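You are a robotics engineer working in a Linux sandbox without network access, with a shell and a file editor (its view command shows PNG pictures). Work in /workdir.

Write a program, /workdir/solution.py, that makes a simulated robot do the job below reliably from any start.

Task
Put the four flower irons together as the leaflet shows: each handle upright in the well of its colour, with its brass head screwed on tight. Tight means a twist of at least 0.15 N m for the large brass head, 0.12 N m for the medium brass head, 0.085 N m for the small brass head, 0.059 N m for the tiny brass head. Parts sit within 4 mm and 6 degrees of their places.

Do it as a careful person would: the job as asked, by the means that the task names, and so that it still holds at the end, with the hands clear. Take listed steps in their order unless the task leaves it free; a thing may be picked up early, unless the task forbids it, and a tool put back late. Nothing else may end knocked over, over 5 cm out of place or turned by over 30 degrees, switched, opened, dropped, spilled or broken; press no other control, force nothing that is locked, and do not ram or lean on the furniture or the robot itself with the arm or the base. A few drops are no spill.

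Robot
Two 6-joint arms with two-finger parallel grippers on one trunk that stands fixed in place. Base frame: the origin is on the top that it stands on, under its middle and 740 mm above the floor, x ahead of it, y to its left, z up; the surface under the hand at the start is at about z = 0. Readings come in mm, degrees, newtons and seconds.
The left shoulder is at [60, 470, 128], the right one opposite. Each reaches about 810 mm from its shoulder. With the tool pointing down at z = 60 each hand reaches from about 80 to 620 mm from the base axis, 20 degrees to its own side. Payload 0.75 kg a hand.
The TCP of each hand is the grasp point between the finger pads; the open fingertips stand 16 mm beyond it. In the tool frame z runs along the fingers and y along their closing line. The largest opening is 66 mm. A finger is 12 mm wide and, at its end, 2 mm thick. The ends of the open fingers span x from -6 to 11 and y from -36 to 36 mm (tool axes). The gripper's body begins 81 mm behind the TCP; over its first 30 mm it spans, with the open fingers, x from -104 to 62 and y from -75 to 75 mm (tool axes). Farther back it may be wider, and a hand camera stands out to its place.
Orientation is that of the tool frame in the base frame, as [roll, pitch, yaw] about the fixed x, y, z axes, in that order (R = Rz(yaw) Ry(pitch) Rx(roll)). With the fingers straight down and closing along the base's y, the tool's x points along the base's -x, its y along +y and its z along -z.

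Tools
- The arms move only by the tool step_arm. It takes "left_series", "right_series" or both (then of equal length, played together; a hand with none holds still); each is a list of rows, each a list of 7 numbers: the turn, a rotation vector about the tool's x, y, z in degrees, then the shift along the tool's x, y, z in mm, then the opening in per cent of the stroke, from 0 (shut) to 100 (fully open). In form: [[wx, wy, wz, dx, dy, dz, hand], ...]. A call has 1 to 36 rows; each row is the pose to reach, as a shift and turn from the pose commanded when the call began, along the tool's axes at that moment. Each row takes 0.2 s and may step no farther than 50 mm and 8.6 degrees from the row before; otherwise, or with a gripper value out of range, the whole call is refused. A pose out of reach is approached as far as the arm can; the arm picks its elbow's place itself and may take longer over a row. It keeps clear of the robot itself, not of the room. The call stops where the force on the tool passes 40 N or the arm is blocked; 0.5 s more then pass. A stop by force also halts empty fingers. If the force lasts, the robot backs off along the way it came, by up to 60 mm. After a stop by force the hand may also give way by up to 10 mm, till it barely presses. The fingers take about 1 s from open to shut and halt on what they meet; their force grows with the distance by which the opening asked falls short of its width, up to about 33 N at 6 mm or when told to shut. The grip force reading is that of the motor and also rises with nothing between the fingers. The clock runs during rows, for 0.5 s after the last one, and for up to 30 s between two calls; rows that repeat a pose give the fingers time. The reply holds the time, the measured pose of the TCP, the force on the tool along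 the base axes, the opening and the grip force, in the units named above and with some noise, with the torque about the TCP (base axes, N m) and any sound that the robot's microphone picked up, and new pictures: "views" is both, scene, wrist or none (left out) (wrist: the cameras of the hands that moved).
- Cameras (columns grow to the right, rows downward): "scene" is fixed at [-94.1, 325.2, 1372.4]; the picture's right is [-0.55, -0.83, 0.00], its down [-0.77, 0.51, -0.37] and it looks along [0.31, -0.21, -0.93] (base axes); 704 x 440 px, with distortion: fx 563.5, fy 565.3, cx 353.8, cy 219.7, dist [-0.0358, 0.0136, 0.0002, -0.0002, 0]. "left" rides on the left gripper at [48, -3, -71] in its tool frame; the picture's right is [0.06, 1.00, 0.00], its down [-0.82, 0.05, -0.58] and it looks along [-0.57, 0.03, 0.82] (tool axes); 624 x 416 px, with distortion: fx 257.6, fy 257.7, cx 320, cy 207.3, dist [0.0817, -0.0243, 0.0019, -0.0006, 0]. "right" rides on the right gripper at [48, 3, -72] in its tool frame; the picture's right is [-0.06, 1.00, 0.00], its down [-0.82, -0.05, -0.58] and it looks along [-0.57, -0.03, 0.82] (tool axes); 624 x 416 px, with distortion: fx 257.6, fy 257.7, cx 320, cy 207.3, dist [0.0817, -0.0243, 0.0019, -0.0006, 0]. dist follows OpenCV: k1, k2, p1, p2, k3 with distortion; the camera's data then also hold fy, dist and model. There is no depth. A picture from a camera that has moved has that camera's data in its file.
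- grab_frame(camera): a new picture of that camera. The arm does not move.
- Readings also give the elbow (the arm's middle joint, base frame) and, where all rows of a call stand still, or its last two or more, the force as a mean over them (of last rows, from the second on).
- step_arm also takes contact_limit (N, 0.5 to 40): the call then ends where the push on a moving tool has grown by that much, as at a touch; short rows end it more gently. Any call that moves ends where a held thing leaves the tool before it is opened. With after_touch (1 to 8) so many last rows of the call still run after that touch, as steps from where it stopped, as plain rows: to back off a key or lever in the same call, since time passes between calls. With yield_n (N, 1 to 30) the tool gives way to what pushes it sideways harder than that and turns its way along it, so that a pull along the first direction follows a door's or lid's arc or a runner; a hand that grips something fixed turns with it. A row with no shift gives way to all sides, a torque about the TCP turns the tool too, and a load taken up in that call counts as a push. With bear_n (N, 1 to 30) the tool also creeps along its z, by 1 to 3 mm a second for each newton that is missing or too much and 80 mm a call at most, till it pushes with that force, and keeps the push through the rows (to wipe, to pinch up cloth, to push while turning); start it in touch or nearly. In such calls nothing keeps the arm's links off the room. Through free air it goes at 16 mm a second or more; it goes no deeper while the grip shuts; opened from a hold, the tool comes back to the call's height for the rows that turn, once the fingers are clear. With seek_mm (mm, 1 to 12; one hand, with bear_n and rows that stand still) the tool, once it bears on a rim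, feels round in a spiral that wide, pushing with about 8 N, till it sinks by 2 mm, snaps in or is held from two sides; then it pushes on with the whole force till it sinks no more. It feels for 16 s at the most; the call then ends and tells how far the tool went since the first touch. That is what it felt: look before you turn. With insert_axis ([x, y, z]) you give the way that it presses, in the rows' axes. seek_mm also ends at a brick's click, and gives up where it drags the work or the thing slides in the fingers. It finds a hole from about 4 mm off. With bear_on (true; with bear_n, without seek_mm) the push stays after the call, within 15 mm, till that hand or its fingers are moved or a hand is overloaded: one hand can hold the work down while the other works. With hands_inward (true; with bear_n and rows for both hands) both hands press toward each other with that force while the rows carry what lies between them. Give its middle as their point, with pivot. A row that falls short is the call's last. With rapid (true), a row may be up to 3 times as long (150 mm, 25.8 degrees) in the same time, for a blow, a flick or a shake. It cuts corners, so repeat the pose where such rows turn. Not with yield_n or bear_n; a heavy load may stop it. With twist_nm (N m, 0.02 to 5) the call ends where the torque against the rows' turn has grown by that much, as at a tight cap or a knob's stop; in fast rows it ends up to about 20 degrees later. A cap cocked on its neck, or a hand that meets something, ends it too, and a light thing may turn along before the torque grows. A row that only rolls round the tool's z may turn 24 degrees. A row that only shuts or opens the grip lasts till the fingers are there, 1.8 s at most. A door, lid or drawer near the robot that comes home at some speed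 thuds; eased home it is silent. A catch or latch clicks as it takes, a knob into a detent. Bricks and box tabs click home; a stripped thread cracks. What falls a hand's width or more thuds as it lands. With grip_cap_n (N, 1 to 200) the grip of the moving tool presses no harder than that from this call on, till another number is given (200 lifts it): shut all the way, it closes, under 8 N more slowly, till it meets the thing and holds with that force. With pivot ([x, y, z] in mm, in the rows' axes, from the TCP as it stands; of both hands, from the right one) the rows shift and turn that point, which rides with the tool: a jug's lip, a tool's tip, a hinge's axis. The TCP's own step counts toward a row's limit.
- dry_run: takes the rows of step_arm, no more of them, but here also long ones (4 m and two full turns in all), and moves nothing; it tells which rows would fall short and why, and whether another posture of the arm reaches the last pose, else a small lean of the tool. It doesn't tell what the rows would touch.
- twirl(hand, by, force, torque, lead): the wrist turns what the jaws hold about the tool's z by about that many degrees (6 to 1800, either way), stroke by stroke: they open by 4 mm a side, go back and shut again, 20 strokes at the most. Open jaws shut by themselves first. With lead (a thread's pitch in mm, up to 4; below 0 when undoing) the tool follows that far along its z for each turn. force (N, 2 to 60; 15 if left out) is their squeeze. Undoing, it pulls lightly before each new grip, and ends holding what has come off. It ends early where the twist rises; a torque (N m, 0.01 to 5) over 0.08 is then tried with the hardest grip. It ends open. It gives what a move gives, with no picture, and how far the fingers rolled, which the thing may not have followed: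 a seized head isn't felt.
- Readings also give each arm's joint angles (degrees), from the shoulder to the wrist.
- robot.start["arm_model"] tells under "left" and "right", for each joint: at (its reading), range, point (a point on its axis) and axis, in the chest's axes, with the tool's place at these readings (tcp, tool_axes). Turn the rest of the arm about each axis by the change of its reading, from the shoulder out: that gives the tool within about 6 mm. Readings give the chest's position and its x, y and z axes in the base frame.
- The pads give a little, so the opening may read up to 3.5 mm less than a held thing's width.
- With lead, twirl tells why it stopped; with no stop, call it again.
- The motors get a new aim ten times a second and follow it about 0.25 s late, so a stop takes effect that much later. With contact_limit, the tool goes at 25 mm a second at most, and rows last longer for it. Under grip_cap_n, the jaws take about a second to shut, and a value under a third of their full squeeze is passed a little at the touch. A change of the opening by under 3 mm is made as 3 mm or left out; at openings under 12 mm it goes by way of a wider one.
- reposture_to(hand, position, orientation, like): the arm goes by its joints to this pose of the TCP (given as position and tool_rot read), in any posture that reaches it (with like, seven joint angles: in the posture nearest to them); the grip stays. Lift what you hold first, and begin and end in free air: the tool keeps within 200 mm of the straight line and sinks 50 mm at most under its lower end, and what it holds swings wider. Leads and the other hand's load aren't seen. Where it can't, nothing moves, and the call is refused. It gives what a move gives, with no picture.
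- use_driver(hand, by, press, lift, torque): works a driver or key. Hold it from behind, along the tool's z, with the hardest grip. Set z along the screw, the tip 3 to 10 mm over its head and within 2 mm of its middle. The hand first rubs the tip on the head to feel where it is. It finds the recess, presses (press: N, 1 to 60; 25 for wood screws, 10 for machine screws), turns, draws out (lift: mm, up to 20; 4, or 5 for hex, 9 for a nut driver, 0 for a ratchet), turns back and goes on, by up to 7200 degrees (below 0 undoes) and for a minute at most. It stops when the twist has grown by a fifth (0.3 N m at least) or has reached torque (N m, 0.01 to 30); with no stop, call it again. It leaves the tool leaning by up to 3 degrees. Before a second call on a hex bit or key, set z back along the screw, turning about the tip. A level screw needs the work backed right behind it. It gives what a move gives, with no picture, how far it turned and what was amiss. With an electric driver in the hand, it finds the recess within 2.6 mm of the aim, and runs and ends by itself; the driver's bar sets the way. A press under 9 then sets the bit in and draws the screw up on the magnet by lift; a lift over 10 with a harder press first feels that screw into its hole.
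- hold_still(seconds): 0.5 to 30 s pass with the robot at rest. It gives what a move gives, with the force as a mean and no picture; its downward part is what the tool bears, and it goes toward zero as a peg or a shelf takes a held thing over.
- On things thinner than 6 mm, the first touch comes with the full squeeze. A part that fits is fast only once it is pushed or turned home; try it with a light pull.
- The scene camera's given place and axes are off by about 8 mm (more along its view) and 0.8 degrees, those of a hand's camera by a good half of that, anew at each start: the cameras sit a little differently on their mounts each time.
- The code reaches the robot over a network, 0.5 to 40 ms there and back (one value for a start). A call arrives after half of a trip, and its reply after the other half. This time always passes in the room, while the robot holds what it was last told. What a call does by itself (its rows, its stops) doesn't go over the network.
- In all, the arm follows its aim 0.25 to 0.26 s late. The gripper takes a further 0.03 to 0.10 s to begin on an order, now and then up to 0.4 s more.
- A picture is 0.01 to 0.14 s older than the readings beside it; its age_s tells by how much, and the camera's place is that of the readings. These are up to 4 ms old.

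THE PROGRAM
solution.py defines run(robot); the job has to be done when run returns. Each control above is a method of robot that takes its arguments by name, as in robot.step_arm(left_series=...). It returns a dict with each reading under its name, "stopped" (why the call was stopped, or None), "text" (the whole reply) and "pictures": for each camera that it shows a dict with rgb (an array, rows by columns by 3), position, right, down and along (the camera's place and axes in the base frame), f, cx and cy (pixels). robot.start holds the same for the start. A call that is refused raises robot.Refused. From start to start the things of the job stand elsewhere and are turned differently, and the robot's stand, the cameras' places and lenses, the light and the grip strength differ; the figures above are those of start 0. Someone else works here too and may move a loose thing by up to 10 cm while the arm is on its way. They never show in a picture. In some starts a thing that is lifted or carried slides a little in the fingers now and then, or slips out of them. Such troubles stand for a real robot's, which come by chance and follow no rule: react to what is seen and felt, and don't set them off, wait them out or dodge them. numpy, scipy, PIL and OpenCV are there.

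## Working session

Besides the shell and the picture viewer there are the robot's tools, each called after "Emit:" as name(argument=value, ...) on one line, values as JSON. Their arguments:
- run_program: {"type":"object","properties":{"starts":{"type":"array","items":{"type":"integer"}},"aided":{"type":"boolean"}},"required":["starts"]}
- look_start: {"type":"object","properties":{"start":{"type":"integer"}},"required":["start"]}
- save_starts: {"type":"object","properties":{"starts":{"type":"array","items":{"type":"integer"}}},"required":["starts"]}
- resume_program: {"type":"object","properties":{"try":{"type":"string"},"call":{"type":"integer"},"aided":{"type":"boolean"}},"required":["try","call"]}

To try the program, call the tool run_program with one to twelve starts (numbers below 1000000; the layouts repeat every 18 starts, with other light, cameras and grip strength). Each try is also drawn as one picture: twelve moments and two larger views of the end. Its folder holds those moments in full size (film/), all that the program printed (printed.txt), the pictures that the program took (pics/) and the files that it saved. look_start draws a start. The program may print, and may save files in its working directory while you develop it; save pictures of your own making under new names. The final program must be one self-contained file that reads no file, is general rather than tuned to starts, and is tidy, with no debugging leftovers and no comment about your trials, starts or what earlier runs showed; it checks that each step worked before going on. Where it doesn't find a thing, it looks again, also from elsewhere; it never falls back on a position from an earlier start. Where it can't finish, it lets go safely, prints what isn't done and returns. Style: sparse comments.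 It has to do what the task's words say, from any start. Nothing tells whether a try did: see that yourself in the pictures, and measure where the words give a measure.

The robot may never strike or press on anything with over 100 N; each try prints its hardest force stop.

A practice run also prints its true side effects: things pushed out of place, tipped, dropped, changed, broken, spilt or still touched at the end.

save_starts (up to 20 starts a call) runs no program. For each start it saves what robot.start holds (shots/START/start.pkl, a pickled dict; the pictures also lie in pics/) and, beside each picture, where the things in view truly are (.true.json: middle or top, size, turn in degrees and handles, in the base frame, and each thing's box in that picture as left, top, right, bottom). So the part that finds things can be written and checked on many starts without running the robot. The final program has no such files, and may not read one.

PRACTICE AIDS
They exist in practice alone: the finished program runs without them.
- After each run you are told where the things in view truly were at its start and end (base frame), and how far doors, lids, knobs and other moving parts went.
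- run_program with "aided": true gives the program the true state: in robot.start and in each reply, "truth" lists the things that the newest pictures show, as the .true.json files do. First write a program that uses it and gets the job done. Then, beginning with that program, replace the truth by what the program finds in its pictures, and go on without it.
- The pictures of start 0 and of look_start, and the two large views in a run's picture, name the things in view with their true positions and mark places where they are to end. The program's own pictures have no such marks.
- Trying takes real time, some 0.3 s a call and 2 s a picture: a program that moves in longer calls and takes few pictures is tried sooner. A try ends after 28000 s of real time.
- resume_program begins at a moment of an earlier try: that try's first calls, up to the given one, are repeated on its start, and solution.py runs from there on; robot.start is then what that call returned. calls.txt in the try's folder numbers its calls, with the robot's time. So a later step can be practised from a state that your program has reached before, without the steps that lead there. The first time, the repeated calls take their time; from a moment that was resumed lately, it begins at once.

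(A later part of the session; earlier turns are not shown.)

View /workdir/runs/042_start2004/film.png

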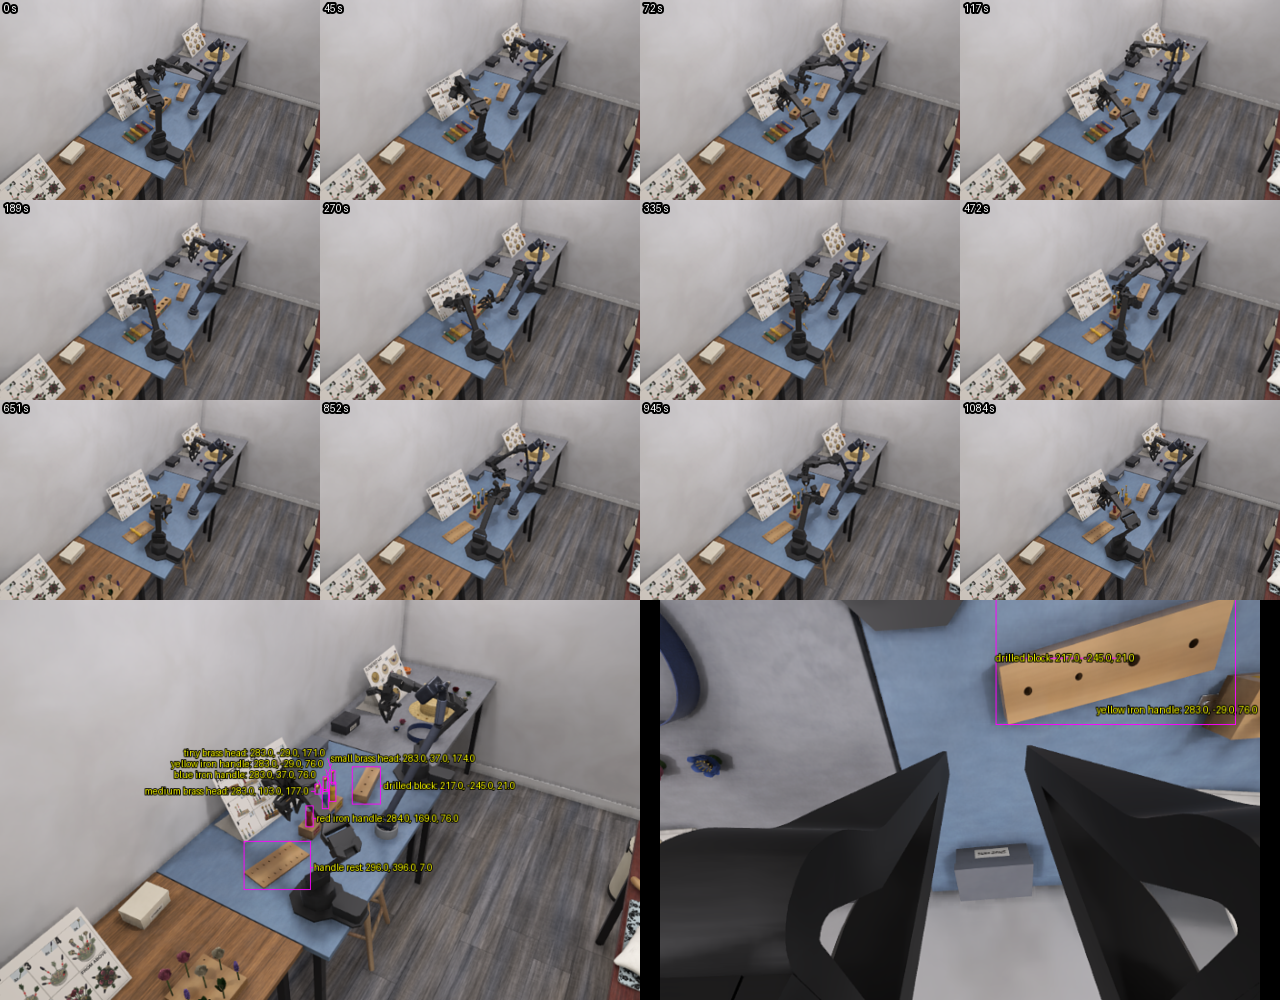

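```bash
cd /workdir; ls; wc -l src/*.py; cat src/i_plan.py
```

```text
__pycache__
dev
pics
runs
shots
solution.py
src
start0
   178 src/a_geom.py
   148 src/b_view.py
   156 src/c_stand.py
   174 src/d_arm.py
   239 src/e_parts.py
   134 src/f_room.py
   142 src/g_find.py
   317 src/h_bench.py
   195 src/i_plan.py
   493 src/j_job.py
     5 src/z_run.py
  2181 total


# ------------------------------------------------------------ choosing poses

Option = collections.namedtuple('Option', 'cost arm pose width opening spheres', defaults=(None,) * 3)
THREAD_START = 12.  # degrees by which a head is turned to catch the thread
STROKE = 320.
DETOUR = 4.  # the cost of laying a part down and taking it anew


def cheapest(options):
    return min(options, key=lambda option: option.cost, default=None)


def spun(T, degrees):
    return T @ pose(turn(degrees * Z))


def rating(arm, room, poses, least=3.):
    """The cost of moving through these tool poses; infinite if one is out of reach or has a gap under least."""
    Q = []
    for T in poses:
        Q.append(reach(arm.sign, T))
        if Q[-1] is None or abs(Q[-1] - Q[0]).max() > 70:
            return np.inf
    gaps = np.full(2, np.inf)
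    for q in Q:
        gaps = np.minimum(gaps, room.clearance(q))
        if gaps.min() < least:
            return np.inf
    return 24 / (gaps[0] + 5) + 4 * ramp(gaps[1], 2, -2) + 1.5 * max(map(strain, Q)) + abs(Q[0][3]) / 120


def downward(arm, point, back):
    """The most upright pose that points at a point from back mm away, wound back for a stroke, and its tilt."""
    az = azimuth(point - shoulder(arm.sign))
    for tilt in range(0, 19, 2):
        q = reach(arm.sign, backed(pose(tool_axes(az, tilt), point), back))
        if q is not None:
            return forward(arm.sign, np.r_[q[:5], -arm.sign * STROKE / 2]), tilt
    return None, None


class Planner(Bench):
    """Chooses arms and tool poses."""

    def lone_room(self, arm, opening, without):
        return self.room(arm, hand_spheres(opening), without, station(self.other(arm), *HOME))

    def offer(self, options, cost, *rest):
        if cost < np.inf:
            options.append(Option(cost + self.whim(), *rest))

    def lifted(self, part, G):
        """The tool's pose when it has drawn the part from where it lies or stands."""
        axis = part.T[:3, 2]
        return shifted(G, 65 * (axis * np.sign(axis[2]) if abs(axis[2]) > 0.7 else Z))

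    def grasps(self, arm, part, hold, width):
        options = []
        for margin, shallow, cost in ((22, 0, 0), (13, 0, 0.8), (13, 4, 1.6)):
            room = self.lone_room(arm, width + margin, [part])
            for spin in range(0, 360, 8):
                G = backed(spun(part.T, spin) @ inv(hold), shallow)
                if G[2, 2] < -0.15:
                    self.offer(options, cost + 3 * abs(G[2, 1]) + rating(arm, room, [
                        G, backed(G, 25), backed(G, 70), self.lifted(part, G)], -1.5), arm, G, width, width + margin)
        return options

    def placings(self, arm, part, hold, width, least=0.):
        options, place = [], self.place_of(part)
        room = self.lone_room(arm, width + 20, [part, self.mate(part)] if part in self.heads else [part])
        hand = hand_spheres(width + 20)
        for spin in range(0, 360, 10):
            G = spun(place, spin) @ inv(hold)
            last = spun(place, spin + THREAD_START * (part in self.heads)) @ inv(hold)
            poses = [G, shifted(G, (40 if part in self.heads else 65) * Z), last, backed(last, 38)]
            cost = rating(arm, room, poses, least)
            if cost < np.inf:
                S = np.concatenate([arm_spheres(arm.sign, reach(arm.sign, T), hand) for T in poses])
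                self.offer(options, cost, arm, G, width, width + 20, S)
        return options

    def steadyings(self, arm, handle):
        """Ways to hold a handle that stands in its well."""
        options = []
        for s, extra in ((handle.BULGE, 0), (handle.WAIST, 2)):
            width = 2 * handle.radius(s)
            room = self.lone_room(arm, width + 20, [handle, self.mate(handle)])
            for slant, spin in itertools.product((97, 105, 112, 120, 135, -120, -135), range(0, 360, 10)):
                G = spun(self.place_of(handle), spin) @ inv(hold_at(s, slant))
                cost = extra + abs(abs(slant) - 105) / 30 + 3 * (slant < 0) + rating(arm, room, [G, backed(G, 38)])
                if cost < np.inf:
                    S = arm_spheres(arm.sign, reach(arm.sign, G), hand_spheres(width))
                    self.offer(options, cost, arm, G, width, width + 20, S)
        return options

    def twirlings(self, arm, head):
        options, opening = [], 2 * head.ball + 14
        hand = hand_spheres(opening)
        G, tilt = downward(arm, head.T[:3, 3], 7)
        if G is not None and tilt <= 10 and downward(arm, head.T[:3, 3], 45)[0] is not None:
            poses = [spun(G, roll) for roll in np.linspace(0, STROKE, 9)]
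            room = self.lone_room(arm, opening, [head, self.mate(head)])
            cost = tilt / 2 + max(rating(arm, room, [T]) for T in poses)
            if cost < np.inf:
                self.offer(options, cost, arm, G, 2 * head.ball, opening,
                           np.concatenate([arm_spheres(arm.sign, reach(arm.sign, T), hand) for T in poses]))
        return options

    def team(self, workers, holders, crosswise=0.):
        """The cheapest pair in which the arms keep apart, with its cost; crosswise rates the cameras' angle."""
        best = (np.inf, None, None)
        for a, b in sorted(itertools.product(workers, holders), key=lambda pair: pair[0].cost + pair[1].cost):
            if a.cost + b.cost > best[0]:
                break
            eyes = [unit((apply(o.pose, o.arm.mount[:3, 3]) - b.pose[:3, 3])[:2]) for o in (a, b)]
            cost = a.cost + b.cost + crosswise * (eyes[0] @ eyes[1]) ** 2
            if cost < best[0] and (gap := sphere_gaps(a.spheres, b.spheres).min()) > 8:
                best = min(best, (cost + 10 / gap, a, b), key=lambda pair: pair[0])
        return best

    def direct_grasp(self, part):
        """The best grasp with which the part can be put straight in its place, or None."""
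        options = []
        for arm in self.arms:
            holders = None
            for cost, hold, width, fits in part.holds():
                grasp = cheapest(self.grasps(arm, part, hold, width)) if fits else None
                if grasp is None or options and cost + grasp.cost > cheapest(options).cost - 0.5:
                    continue
                placings = self.placings(arm, part, hold, width, 3)
                if part in self.heads and placings:
                    holders = holders or self.steadyings(self.other(arm), self.mate(part))
                    cost += self.team(placings, holders, 3)[0]
                else:
                    cost += min([placing.cost for placing in placings], default=np.inf)
                self.offer(options, cost + grasp.cost, grasp.arm, grasp)
        return cheapest(options).pose if options else None

    def any_grasp(self, part):
        return cheapest(grasp._replace(cost=grasp.cost + cost) for arm in self.arms
                        for cost, hold, width, _ in part.holds() for grasp in self.grasps(arm, part, hold, width))

    def best_grasp(self, part):
        """The grasp to take the part with, and whether that is only to lay it down where it is easier to take."""
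        direct = self.direct_grasp(part)
        detour = self.any_grasp(part) if direct is None or direct.cost > DETOUR + 2 else None
        if detour is not None and (direct is None or detour.cost + DETOUR < direct.cost):
            return detour, True
        return direct, False

    def boxed_in(self, part):
        """Whether the part will be much harder to take when its turn comes than it is now."""
        order = [p for handle in self.handles for p in (handle, self.mate(handle))]
        earlier = order[:order.index(part)]
        poses = [p.T for p in earlier]
        try:
            for p in earlier:
                p.T = self.place_of(p)
            later, detour = self.best_grasp(part)
        finally:
            for p, T in zip(earlier, poses):
                p.T = T
        if later is not None and later.cost < DETOUR:
            return False
        now = self.any_grasp(part)
        dbg('# boxed in?', part.name, later and later.cost, detour, now and now.cost)  #DBG
        return now is not None and (later is None or later.cost > now.cost + (1 if detour else DETOUR))

    def free_spot(self, arm):
        """A tool pose that lays the held part on the open table; steeply only if it must."""
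        part, room = arm.part, self.lone_room(arm, arm.width + 14, [])
        favourite, wells = np.array([320, 200 if part in self.handles else -250]), apply(self.stand, WELLS)[:, :2]
        for slope in (0, 25, 50):
            options = []
            for az in range(0, 360, 30):
                T = part.lying(along(heading(az), part.girth * Z))
                if slope:
                    axis = turn(az * Z) @ turn(slope * Y) @ X
                    T = along(axis, (3 - part.length * axis[2]) * Z)
                G = min((spun(T, spin) @ inv(arm.hold) for spin in range(0, 360, 6)), key=lambda G: G[2, 2])
                for spot in itertools.product(range(150, 460, 50), range(-440, 441, 55), [1]):
                    gap = room.gaps(carried(shifted(T, spot), part.spheres)).min()
                    middle = apply(shifted(T, spot), part.length / 3 * Z)[:2]
                    cost = (60 / max(gap, 1) + norm(middle - favourite) / 200 + 2 * ramp(norm(middle), 260, 150)
                            + 4 * ramp(norm(middle - self.rack), 220, 160)
                            + 3 * ramp(norm(middle - wells).min(), 170, 70))
                    if gap > 22 and (not options or cost < cheapest(options).cost):
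                        P = shifted(G, spot)
                        cost += rating(arm, room, [P, backed(P, 45), shifted(P, 70 * Z)], -1.5)
                        self.offer(options, cost, arm, P)
            if options:
                return cheapest(options).pose
        raise Trouble(f'there is no room to lay the {part.name} down')
```

```bash
cd /workdir; cat src/j_job.py
```

```text
# ------------------------------------------------------------------- the job

TWIST_DOUBT = 0.045  # N m; a twist with less than this to spare is followed by a firmer stroke


class Job(Planner):
    """The steps of the job, and the recovery from those that fail."""

    upset = False

    # ---- taking and letting go

    def pick(self, part, grasp):
        """Takes a part up. Returns False if it turns out to lie so that it needs another grasp."""
        arm, G = grasp.arm, grasp.pose
        hold = inv(G) @ part.T
        s = apply(inv(hold), PAD)[2]
        dbg('# pick', part.name, arm.side, 'cost %.1f' % grasp.cost, 'axis', hold[:3, 2], 'tool z', G[:3, 2], grasp.opening)  #DBG
        self.park(self.other(arm))
        arm.grip(grasp.opening)
        self.go(arm, reach(arm.sign, backed(G, 70)))
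        for back, mm, tolerance, tries in ((25, 10, 4, 1), (0, 4, 2, 3)):
            self.track(part, self.look(arm), mm, 8)
            change = twist(inv(grasp.pose) @ part.T @ inv(hold))
            if part.lost or norm(change[:3]) > 15 or norm(change[3:]) > 16:
                dbg('# moved', part.lost, change)  #DBG
                arm.move(backed(G, 70))
                return False
            G = part.T @ inv(hold)
            miss = arm.settle(backed(G, back), np.zeros(3), tolerance, tries, touching=back == 0)
        if miss < 9:
            arm.grip(0)
        if abs(arm.width + 1.5 - grasp.width) > 5:
            part.lost = True
            raise Trouble(f'the fingers missed the {part.name}')
        up, before = self.lifted(part, arm.T), arm.T
        arm.part, arm.hold, part.T = part, inv(arm.T) @ part.T, None
        arm.hold[1, 3] -= apply(arm.hold, s * Z)[1]
        arm.move(up, 0.3)
        if not self.check_hold(arm):
            arm.move(before, 0.3, touching=True)
            self.let_go(arm, 14)
            part.lost = True
            raise Trouble(f'the {part.name} is not seen in the fingers')
        return True

    def check_hold(self, arm):
        """Sees how the part sits in the fingers now. Returns the view, or None if it does not show the part."""
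        part, view = arm.part, self.look(arm)
        if part in self.heads and arm.width > 1.5 * part.ball:
            # From behind its ball, a head's slant cannot be told.
            mm, degrees, starts, enough = [2, 0.7, 1], [0.1, 3, 0.1], pivots(0), 0.15
        else:
            mm, degrees, starts, enough = [4, 0.7, 4], [12, 3, 12], pivots(0, -20, 20, -40, 40), 0.3
        hold, share = best_fit(part, arm.hold, [view.seen_from(view.tool)], mm, degrees, True, starts)
        dbg('    hold', hold[:3, 3], hold[:3, 2], 'slant', np.degrees(np.arctan2(-hold[0, 2], hold[2, 2])), 'w', arm.width, share)  #DBG
        if share > enough:
            arm.hold = pose(swing(arm.hold[:3, 2], hold[:3, 2]) @ arm.hold[:3, :3], hold[:3, 3])
            return view

    def let_go(self, arm, margin=20):
        if arm.part is not None and arm.part.T is None:
            arm.part.T = arm.T @ arm.hold
        arm.part = None
        arm.grip(arm.width + margin)
        arm.move(backed(arm.T, 38))

    def lay_down(self, arm):
        part, G = arm.part, self.free_spot(arm)
        dbg('# lay down', arm.part.name, G[:3, 3])  #DBG
        self.go(arm, reach(arm.sign, shifted(G, 70 * Z)))
        arm.move(shifted(G, 15 * Z))
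        arm.settle(G, np.zeros(3), 3, 2, touching=True)
        self.let_go(arm, 14)
        self.track(part, self.look(arm), 10, 12)

    def take(self, part, only_aside=False):
        """Takes a part up so that it can be put in its place, and returns the arm; or only lays it aside."""
        for _ in range(6):
            if part.lost:
                self.search(part)
            grasp, detour = (self.any_grasp(part), True) if only_aside else self.best_grasp(part)
            if grasp is None:
                part.lost = True
                raise Trouble(f'the {part.name} cannot be reached')
            if self.pick(part, grasp):
                if detour:
                    self.lay_down(grasp.arm)
                if only_aside or not detour:
                    return grasp.arm
        raise Trouble(f'no grasp suits the {part.name}')

    def hover(self, arm, plan, height):
        """Brings the held part over its place, anew if it slides on the way. Returns the tool's pose for the place."""
        for _ in range(3):
            placing, before = plan(), arm.hold
            if placing is None:
                break
            dbg('# hover', 'cost %.1f' % placing.cost, 'tool z', placing.pose[:3, 2])  #DBG
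            self.go(arm, reach(arm.sign, shifted(placing.pose, height * Z)))
            if not self.check_hold(arm):
                break
            if angle(before[:3, 2], arm.hold[:3, 2]) < 7 and norm((before - arm.hold)[:3, 3]) < 14:
                return placing.pose
        raise Trouble(f'the {arm.part.name} sits badly in the fingers')

    def aimed(self, arm, G, s, target):
        """G, changed so that the held part is upright with the point s of its axis at target."""
        axis, upright = G[:3, :3] @ arm.hold[:3, 2], self.place_of(arm.part)[:3, 2]
        if angle(axis, upright) > 16:
            raise Trouble(f'the {arm.part.name} has turned in the fingers')
        R = swing(axis, upright) @ G[:3, :3]
        return pose(R, target - R @ apply(arm.hold, s * Z))

    def steady(self, handle, option):
        """Holds a handle in its well. Returns the tool's pose."""
        arm, hold = option.arm, inv(option.pose) @ self.place_of(handle)
        s = apply(inv(hold), PAD)[2]
        dbg('# steady', handle.name, arm.side, 'cost', option.cost, 'tool z', option.pose[:3, 2])  #DBG
        arm.grip(option.opening)
        self.go(arm, reach(arm.sign, backed(option.pose, 38)))
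        seen = refit(handle, self.place_of(handle), [self.look(arm)], 4, 2)
        if seen is None:
            handle.lost = True
            raise Trouble(f'the {handle.name} is not in its well')
        miss = (seen - self.place_of(handle))[:3] @ [0, 0, s, 1]
        arm.settle(shifted(option.pose, np.clip(miss, -7, 7)), np.zeros(3), 3, 2)
        arm.grip(0)
        if abs(arm.width - option.width) > 6:
            raise Trouble(f'the fingers missed the {handle.name}')
        arm.part, arm.hold = handle, hold
        return arm.T

    def leave_standing(self, arm, T):
        """Lets go of a steadied handle with the tool at T."""
        arm.settle(T, PAD, np.array([1.5, 1.5, 4]))
        self.let_go(arm)

    # ---- a handle into its well

    def place_handle(self, handle):
        well = self.well(handle)
        for part in self.loose():
            if part is not handle and part.T is not None and sphere_gaps(
                    carried(part.T, part.spheres), chain(well, well + 40 * Z, WELL_RADIUS)).min() < 2:
                self.take(part, only_aside=True)
        arm = self.take(handle)
        watcher = self.other(arm)
        G = self.hover(arm, lambda: cheapest(self.placings(arm, handle, arm.hold, arm.width)), 65)
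        arm.move(self.aimed(arm, G, 0, well + 14 * Z), rest=1)
        view = self.view_of(well + 35 * Z, [watcher], lambda sight: 3 * (1 - abs(sight @ G[:3, 1])), 190)
        for attempt in range(8):
            seen = refit(handle, arm.T @ arm.hold, [view], 4, 5)
            if seen is not None:
                arm.hold = inv(arm.T) @ seen
            dbg('    butt', apply(arm.T, arm.hold[:3, 3]) - well, (arm.T @ arm.hold)[:3, 2])  #DBG
            if self.enters(arm, G, well + 3 * min(attempt // 2, 1) * heading(137 * attempt)):
                break
            arm.move(self.aimed(arm, G, 0, well + 14 * Z), 0.25, rest=1)
            self.check_hold(arm)
            view = self.look(watcher)
        else:
            raise Trouble(f'the {handle.name} does not go into its well')
        arm.move(self.aimed(arm, G, 0, well - WELL_DEPTH * Z), 0.25, touching=True)
        arm.push(-5 * Z)
        dbg('    butt', apply(arm.T, arm.hold[:3, 3]) - well)  #DBG
        self.let_go(arm)
        self.confirm(handle, self.look(watcher))

    def enters(self, arm, G, mouth):
        """Lowers the held handle, steering it off the well's rim. Returns whether it has gone in."""
        butt = arm.hold[:3, 3]
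        arm.settle(self.aimed(arm, G, 0, mouth + 7 * Z), butt, np.array([2, 2, 4]))
        arm.move(self.aimed(arm, G, 0, mouth - 16 * Z), 0.25, touching=True)
        for nudges_left in (3, 2, 1, 0):
            miss = apply(arm.T, butt) - mouth
            dbg('    rim', miss, arm.reading('wrist_force'))  #DBG
            if miss[2] < -8 or not nudges_left:
                return miss[2] < -8
            arm.push(-miss * [1, 1, 0] - 3 * Z)

    def confirm(self, part, view):
        """Checks in a view that the part is in its place."""
        place = self.place_of(part)
        part.T = self.seated(part, [view])
        part.lost = part.T is None
        dbg('# confirm', part.name, None if part.lost else ((part.T - place)[:3, 3], angle(part.T[:3, 2], place[:3, 2])))  #DBG
        if not self.in_place(part):
            part.T, part.lost = place, True
            raise Trouble(f'the {part.name} is not in its place')

    # ---- a head onto its handle

    def set_head(self, head):
        handle = self.mate(head)
        arm = self.take(head)
        holder = self.other(arm)

        def team(holdings):
            return self.team(self.placings(arm, head, arm.hold, arm.width), holdings, 3)

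        holding = team(self.steadyings(holder, handle))[2]
        if holding is None:
            raise Trouble(f'the {head.name} sits badly in the fingers')
        stance = self.steady(handle, holding)
        G = self.hover(arm, lambda: team([holding])[1], 40)
        checkpoint('over', (self, head, G))  #DBG
        self.find_thread(arm, G)
        self.let_go(arm)
        self.leave_standing(holder, stance)
        self.confirm(head, self.look(arm))

    def find_thread(self, arm, G):
        head, handle, holder, misses = arm.part, self.mate(arm.part), self.other(arm), 0
        bore = apply(handle.T, handle.LENGTH * Z)
        from_holder = bore - holder.T[:3, 3]
        for attempt in range(16):
            arm.settle(self.aimed(arm, G, head.length, bore + 12 * Z), apply(arm.hold, head.length * Z), 4, 2)
            before, expected = bore, holder.T[:3, 3] + from_holder
            bore = expected + np.clip(self.gauge(arm, bore) - expected, [-14, -14, -9], [14, 14, 9])
            if norm(bore - before) < 5 and angle((arm.T @ arm.hold)[:3, 2], -Z) < 4 + attempt / 2:
                self.peck(arm, G, bore + min(0.3 * max(misses - 2, 0), 2.5) * heading(137 * misses))
                if self.caught(arm):
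                    return
                misses += 1
        raise Trouble(f'the {head.name} does not go into its handle')

    def gauge(self, arm, bore):
        """Where the handle's bore is for the arm that holds the head, as both hands' cameras see it."""
        head, handle = arm.part, self.mate(arm.part)
        above, below = self.check_hold(arm), self.look(self.other(arm))
        T = arm.T @ arm.hold
        starts = [arm.T @ P @ inv(arm.T) for P in pivots(0, -12, 12, -24, 24)] + [pose(p=z * Z) for z in (-6, 6)]
        stem, body = refit(head, T, [below], 4, 12, True, starts), refit(handle, handle.T, [below], 4, 2, True)
        if above is not None and stem is not None:
            planes = unit([np.cross(M[:3, 2], M[:3, 3] - view.eye) for M, view in ((T, above), (stem, below))])
            T[:3, :3] = swing(T[:3, 2], np.linalg.solve(200 * planes.T @ planes + np.eye(3), T[:3, 2])) @ T[:3, :3]
            arm.hold = inv(arm.T) @ T
        if above is None or not head.stud_shows(arm.hold, 0) or abs(arm.width - 2 * head.ball) > 5:
            raise Trouble(f'the {head.name} has shifted in the fingers')
        tip, seen = apply(T, head.length * Z), find_bore(above, bore, head.stud + 0.3)
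        clues = [(np.diag([1 / 4, 1 / 4, 1 / 3]), tip - bore)]
        if stem is not None and body is not None:
            clues.append((below.across(bore) / [[0.5], [1]],
                          apply(stem, head.length * Z) - apply(body, handle.LENGTH * Z)))
        if seen is not None:
            clues.append((above.across(seen) / [[0.4], [1.5]], tip - seen))
        offset, discord = combine(clues)
        if discord > 5 and seen is not None:
            offset = combine(clues[:-1])[0]
        dbg('#   gauge', offset, 'bore', tip - offset, 'clues', len(clues), 'res %.1f' % discord, 'tilt %.1f' % angle(T[:3, 2], -Z), true_offset(head, handle, T))  #DBG
        return tip - offset

    def peck(self, arm, G, bore):
        """Tries the stud in the bore and turns it on a little."""
        tip = apply(arm.hold, arm.part.length * Z)

        def height():
            dbg('      tip', apply(arm.T, tip) - bore, 'F', arm.reading('wrist_force'))  #DBG
            return apply(arm.T, tip)[2] - bore[2]

        arm.settle(self.aimed(arm, G, arm.part.length, bore + 3 * Z), tip, np.array([0.9, 0.9, 3]), 3, touching=True)
        arm.push(-(height() + 9) * Z)
        for roll in (3, -6, 3):
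            if height() > -4:
                arm.roll(roll)
        arm.push(-4 * Z)
        height()  #DBG
        pivot = pose(p=apply(arm.reported, tip))
        arm.play([pivot @ pose(turn(-THREAD_START * k / 4 * Z)) @ inv(pivot) @ arm.aim for k in (1, 2, 3, 4)])
        dbg('#      pecked', apply(arm.T, tip) - bore)  #DBG

    def caught(self, arm):
        """Whether the held head stays with its handle under a pull that well exceeds the joints' friction."""
        holder = self.other(arm)
        start, stance, width = arm.T, holder.T, holder.width
        arm.move(shifted(start, 10 * Z), 0.25, touching=True)
        for _ in range(6):
            arm.push(7 * Z)
            lift = (holder.T - stance)[2, 3]
            gap = (arm.T - start)[2, 3] - lift
            dbg('#      rise %.1f' % gap, 'F', arm.reading('wrist_force'), 'lift %.1f holder %.1f' % (lift, holder.width - width))  #DBG
            dragged_through_fingers = abs(holder.width - width) > 0.8
            if dragged_through_fingers or gap < 2 and (lift > 4 or arm.reading('wrist_force')[2] < -11.5):
                break
            if gap > 5:
                return False
        arm.move(start, 0.25, touching=True)
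        return True

    # ---- screwing a head tight

    def tighten(self, head):
        handle = self.mate(head)
        _, twirling, holding = min((self.team(self.twirlings(arm, head), self.steadyings(self.other(arm), handle))
                                    for arm in self.arms), key=lambda team: team[0])
        if twirling is None:
            raise Trouble(f'the {head.name} cannot be reached from above')
        arm, opening = twirling.arm, twirling.opening
        dbg('# tighten', head.name, arm.side, 'cost', twirling.cost, 'tool z', twirling.pose[:3, 2])  #DBG
        stance = self.steady(handle, holding)
        arm.grip(opening)
        self.go(arm, reach(arm.sign, downward(arm, head.T[:3, 3], 45)[0]))
        G = downward(arm, self.place_of(head)[:3, 3] + self.lean_of(head, self.look(arm)), 7)[0]
        if G is None:
            raise Trouble(f'the {head.name} cannot be reached from above')
        arm.settle(backed(G, head.ball + 14), 7 * Z, np.array([2.5, 2.5, 5]), 2)
        # The squeeze is so light that the fingers slip on the ball before the handle slips in the other hand.
        squeeze, idle, resisted = min(26, 280 / head.ball), [], False
        for _ in range(9):
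            idle += [arm.roll(degrees) for degrees in (10, 3, 3, 3)]
            arm.settle(spun(G, 19), 7 * Z, np.array([1.5, 1.5, 2.5]))
            arm.grip(0, squeeze)
            if abs(arm.width - 2 * head.ball) > 5:
                raise Trouble(f'the fingers missed the {head.name}')
            head.twist = self.stroke(arm, head, np.mean(idle))
            dbg('#    stroke idle %.3f twist %.3f' % (np.mean(idle), head.twist), 'w', arm.width, arm.T[:3, 3], true_turn(self, arm, head, handle) if head.twist else '')  #DBG
            arm.grip(opening)
            if head.tightened and (resisted or head.twist > head.tight + TWIST_DOUBT):
                break
            if head.twist:
                squeeze, resisted = 1.3 * squeeze, True
            for share in (0.5, 1):
                arm.roll(-share * (STROKE / 2 + arm.wound))
        else:
            raise Trouble(f'the {head.name} does not come tight')
        arm.move(backed(arm.T, 38))
        self.leave_standing(holding.arm, stance)

    def stroke(self, arm, head, idle):
        """Turns the head until it resists, the fingers stray or the wrist is wound up. Returns the twist borne."""
        start, width = arm.T, arm.width
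        while arm.wound < STROKE / 2 - 12 and norm((arm.T - start)[:2, 3]) < 6 and arm.width > width - 1.5:
            felt = arm.roll(min(47, STROKE / 2 - 6 - arm.wound)) - idle
            dbg('       felt', felt)  #DBG
            if felt > 0.8 * head.tight:
                felt = np.mean([arm.roll(1.5) for _ in range(5)]) - idle
                dbg('#      checked', felt)  #DBG
                if felt > 0.8 * head.tight:
                    return felt
        return 0.

    def from_above(self, sight):
        """The cost of a line of sight for seeing how an iron leans."""
        return abs(angle(sight, -Z) - 24) / 10 + 3 * abs(sight @ self.stand[:3, 1])

    def inspect(self, handle):
        """Looks at a finished iron, and sets it upright if it leans in its well."""
        head = self.mate(handle)
        for _ in range(4):
            views = self.views_round(self.place_of(head)[:3, 3], 2, 150, self.from_above)
            if not views:
                raise Trouble(f'there is no free view of the {head.name}')
            dbg('#    leans', *[self.lean_of(head, view) for view in views], [v.arm.side for v in views])  #DBG
            lean = np.mean([self.lean_of(head, view) for view in views], 0)
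            dbg('# lean', handle.name, lean, true_place(head, shifted(self.place_of(head), lean)))  #DBG
            if norm(lean) < 3:
                head.inspected = True
                return
            self.set_upright(handle)
        raise Trouble(f'the {handle.name} leans in its well')

    def set_upright(self, handle):
        """Tips a leaning iron back until the other hand's camera sees its ball over the well."""
        holding = cheapest(option for arm in self.arms for option in self.steadyings(arm, handle))
        if holding is None:
            raise Trouble(f'the {handle.name} cannot be reached')
        arm, watcher = holding.arm, self.other(holding.arm)
        head, height = self.mate(handle), apply(self.steady(handle, holding), PAD)[2]
        view = self.view_of(self.place_of(head)[:3, 3], [watcher], self.from_above, 150)
        for _ in range(6):
            lean = self.lean_of(head, view)
            dbg('#    tipping', lean, true_place(self.mate(handle), shifted(self.place_of(self.mate(handle)), lean)))  #DBG
            if norm(lean) < 1.5:
                break
            R, target = swing(lean + 190 * Z, Z) @ arm.T[:3, :3], np.r_[(apply(arm.T, PAD) - lean / 2)[:2], height]
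            arm.settle(pose(R, target - R @ PAD), PAD, np.array([0.8, 0.8, 2]), 2)
            view = self.look(watcher)
        self.let_go(arm)

    def lean_of(self, head, view):
        """How far the ball of a head on its handle is from the well's axis, seen from above."""
        place, seen = self.place_of(head)[:3, 3], self.seated(head, [view])
        if seen is None:
            head.lost = True
            raise Trouble(f'the {head.name} is not on its handle')
        return (view.at_height(view.project(seen[:3, 3]), place[2] - 2 * head.tightened) - place) * [1, 1, 0]

    # ---- the whole job

    def free_hands(self):
        """Lets go of whatever the hands hold, without dropping it, and parks them."""
        for arm in self.arms:
            if arm.part is not None and arm.width < 3:
                T = arm.T @ arm.hold
                arm.part.T, arm.part.lost, arm.part = T if arm.anchored else shifted(T, (20 - T[2, 3]) * Z), True, None
        for arm in self.arms:
            if arm.part in self.heads and self.other(arm).anchored and self.caught(arm):
                arm.part.T = arm.T @ arm.hold
        for arm in sorted(self.arms, key=lambda arm: arm.part in self.handles):
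            with contextlib.suppress(Trouble):
                self.get_clear(arm)
        for arm in sorted(self.arms, key=lambda arm: arm.part is not None):
            with contextlib.suppress(Trouble):
                if arm.part is None:
                    self.park(arm)
            if arm.part is not None:
                self.lay_down(arm)
        for arm in self.arms:
            self.park(arm)

    def get_clear(self, arm):
        """Lets go of a standing part, and draws the hand out of a tight place."""
        room, away = self.room(arm), backed(arm.T, 38) if arm.part is None else shifted(arm.T, 50 * Z)
        now, q = room.clearance(arm.q), inverse(arm.sign, away)
        better = (now < [12, 40]).any() and q is not None and room.clearance(q)[0] > min(now[0] - 1, 5)
        if arm.anchored or better and arm.part is None:
            self.let_go(arm, 18)
        elif better:
            arm.move(away, 0.3)

    def next_step(self, handle):
        """Does the next step for one iron. Returns False when there is none."""
        head = self.mate(handle)
        checkpoint('step', self)  #DBG
        if handle.lost:
            self.search(handle)
        elif not self.in_place(handle):
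            self.place_handle(handle)
        elif head.lost:
            self.search(head)
        elif not self.in_place(head):
            head.twist, head.inspected = 0., False
            self.set_head(head)
        elif not head.tightened:
            self.tighten(head)
        elif not head.inspected:
            self.inspect(handle)
        else:
            return False
        return True

    def assemble(self, handle):
        for _ in range(12):
            if not self.next_step(handle):
                return

    def prepare(self, part):
        if part.lost:
            self.search(part)
        if part in self.heads and not self.in_place(part) and self.boxed_in(part):
            self.take(part, only_aside=True)

    def persist(self, tries, task, *arguments):
        """Repeats a task until it works, and frees the hands after each failure. Returns whether it worked."""
        for failures in range(tries):
            self.restless = 0.4 * failures
            try:
                if self.upset:
                    self.free_hands()
                self.upset = False
                task(*arguments)
                return True
            except Exception as mishap:
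                self.upset = True
                print('Trouble:', mishap)
                dbg('# TROUBLE', mishap, '' if isinstance(mishap, Trouble) else __import__('traceback').format_exc())  #DBG
        return False

    def work(self):
        if self.persist(3, self.survey):
            for part in self.parts:
                self.persist(3, self.prepare, part)
            for handle in self.handles:
                self.persist(10, self.assemble, handle)
            for handle, head in zip(self.handles[:-1], self.heads):
                head.inspected = False
                self.persist(3, self.assemble, handle)
        self.persist(3, self.free_hands)
        self.report()

    def report(self):
        for handle, head in zip(self.handles, self.heads):
            if not self.in_place(handle):
                print(f'Not done: the {handle.name} is not in its well.')
            elif not self.in_place(head):
                print(f'Not done: the {head.name} is not on the {handle.name}.')
            elif not head.tightened:
                print(f'Not done: the {head.name} is not tight.')
            else:
                print(f'The {head.name} is on the {handle.name}, tightened with {head.twist:.2f} N m.')
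```

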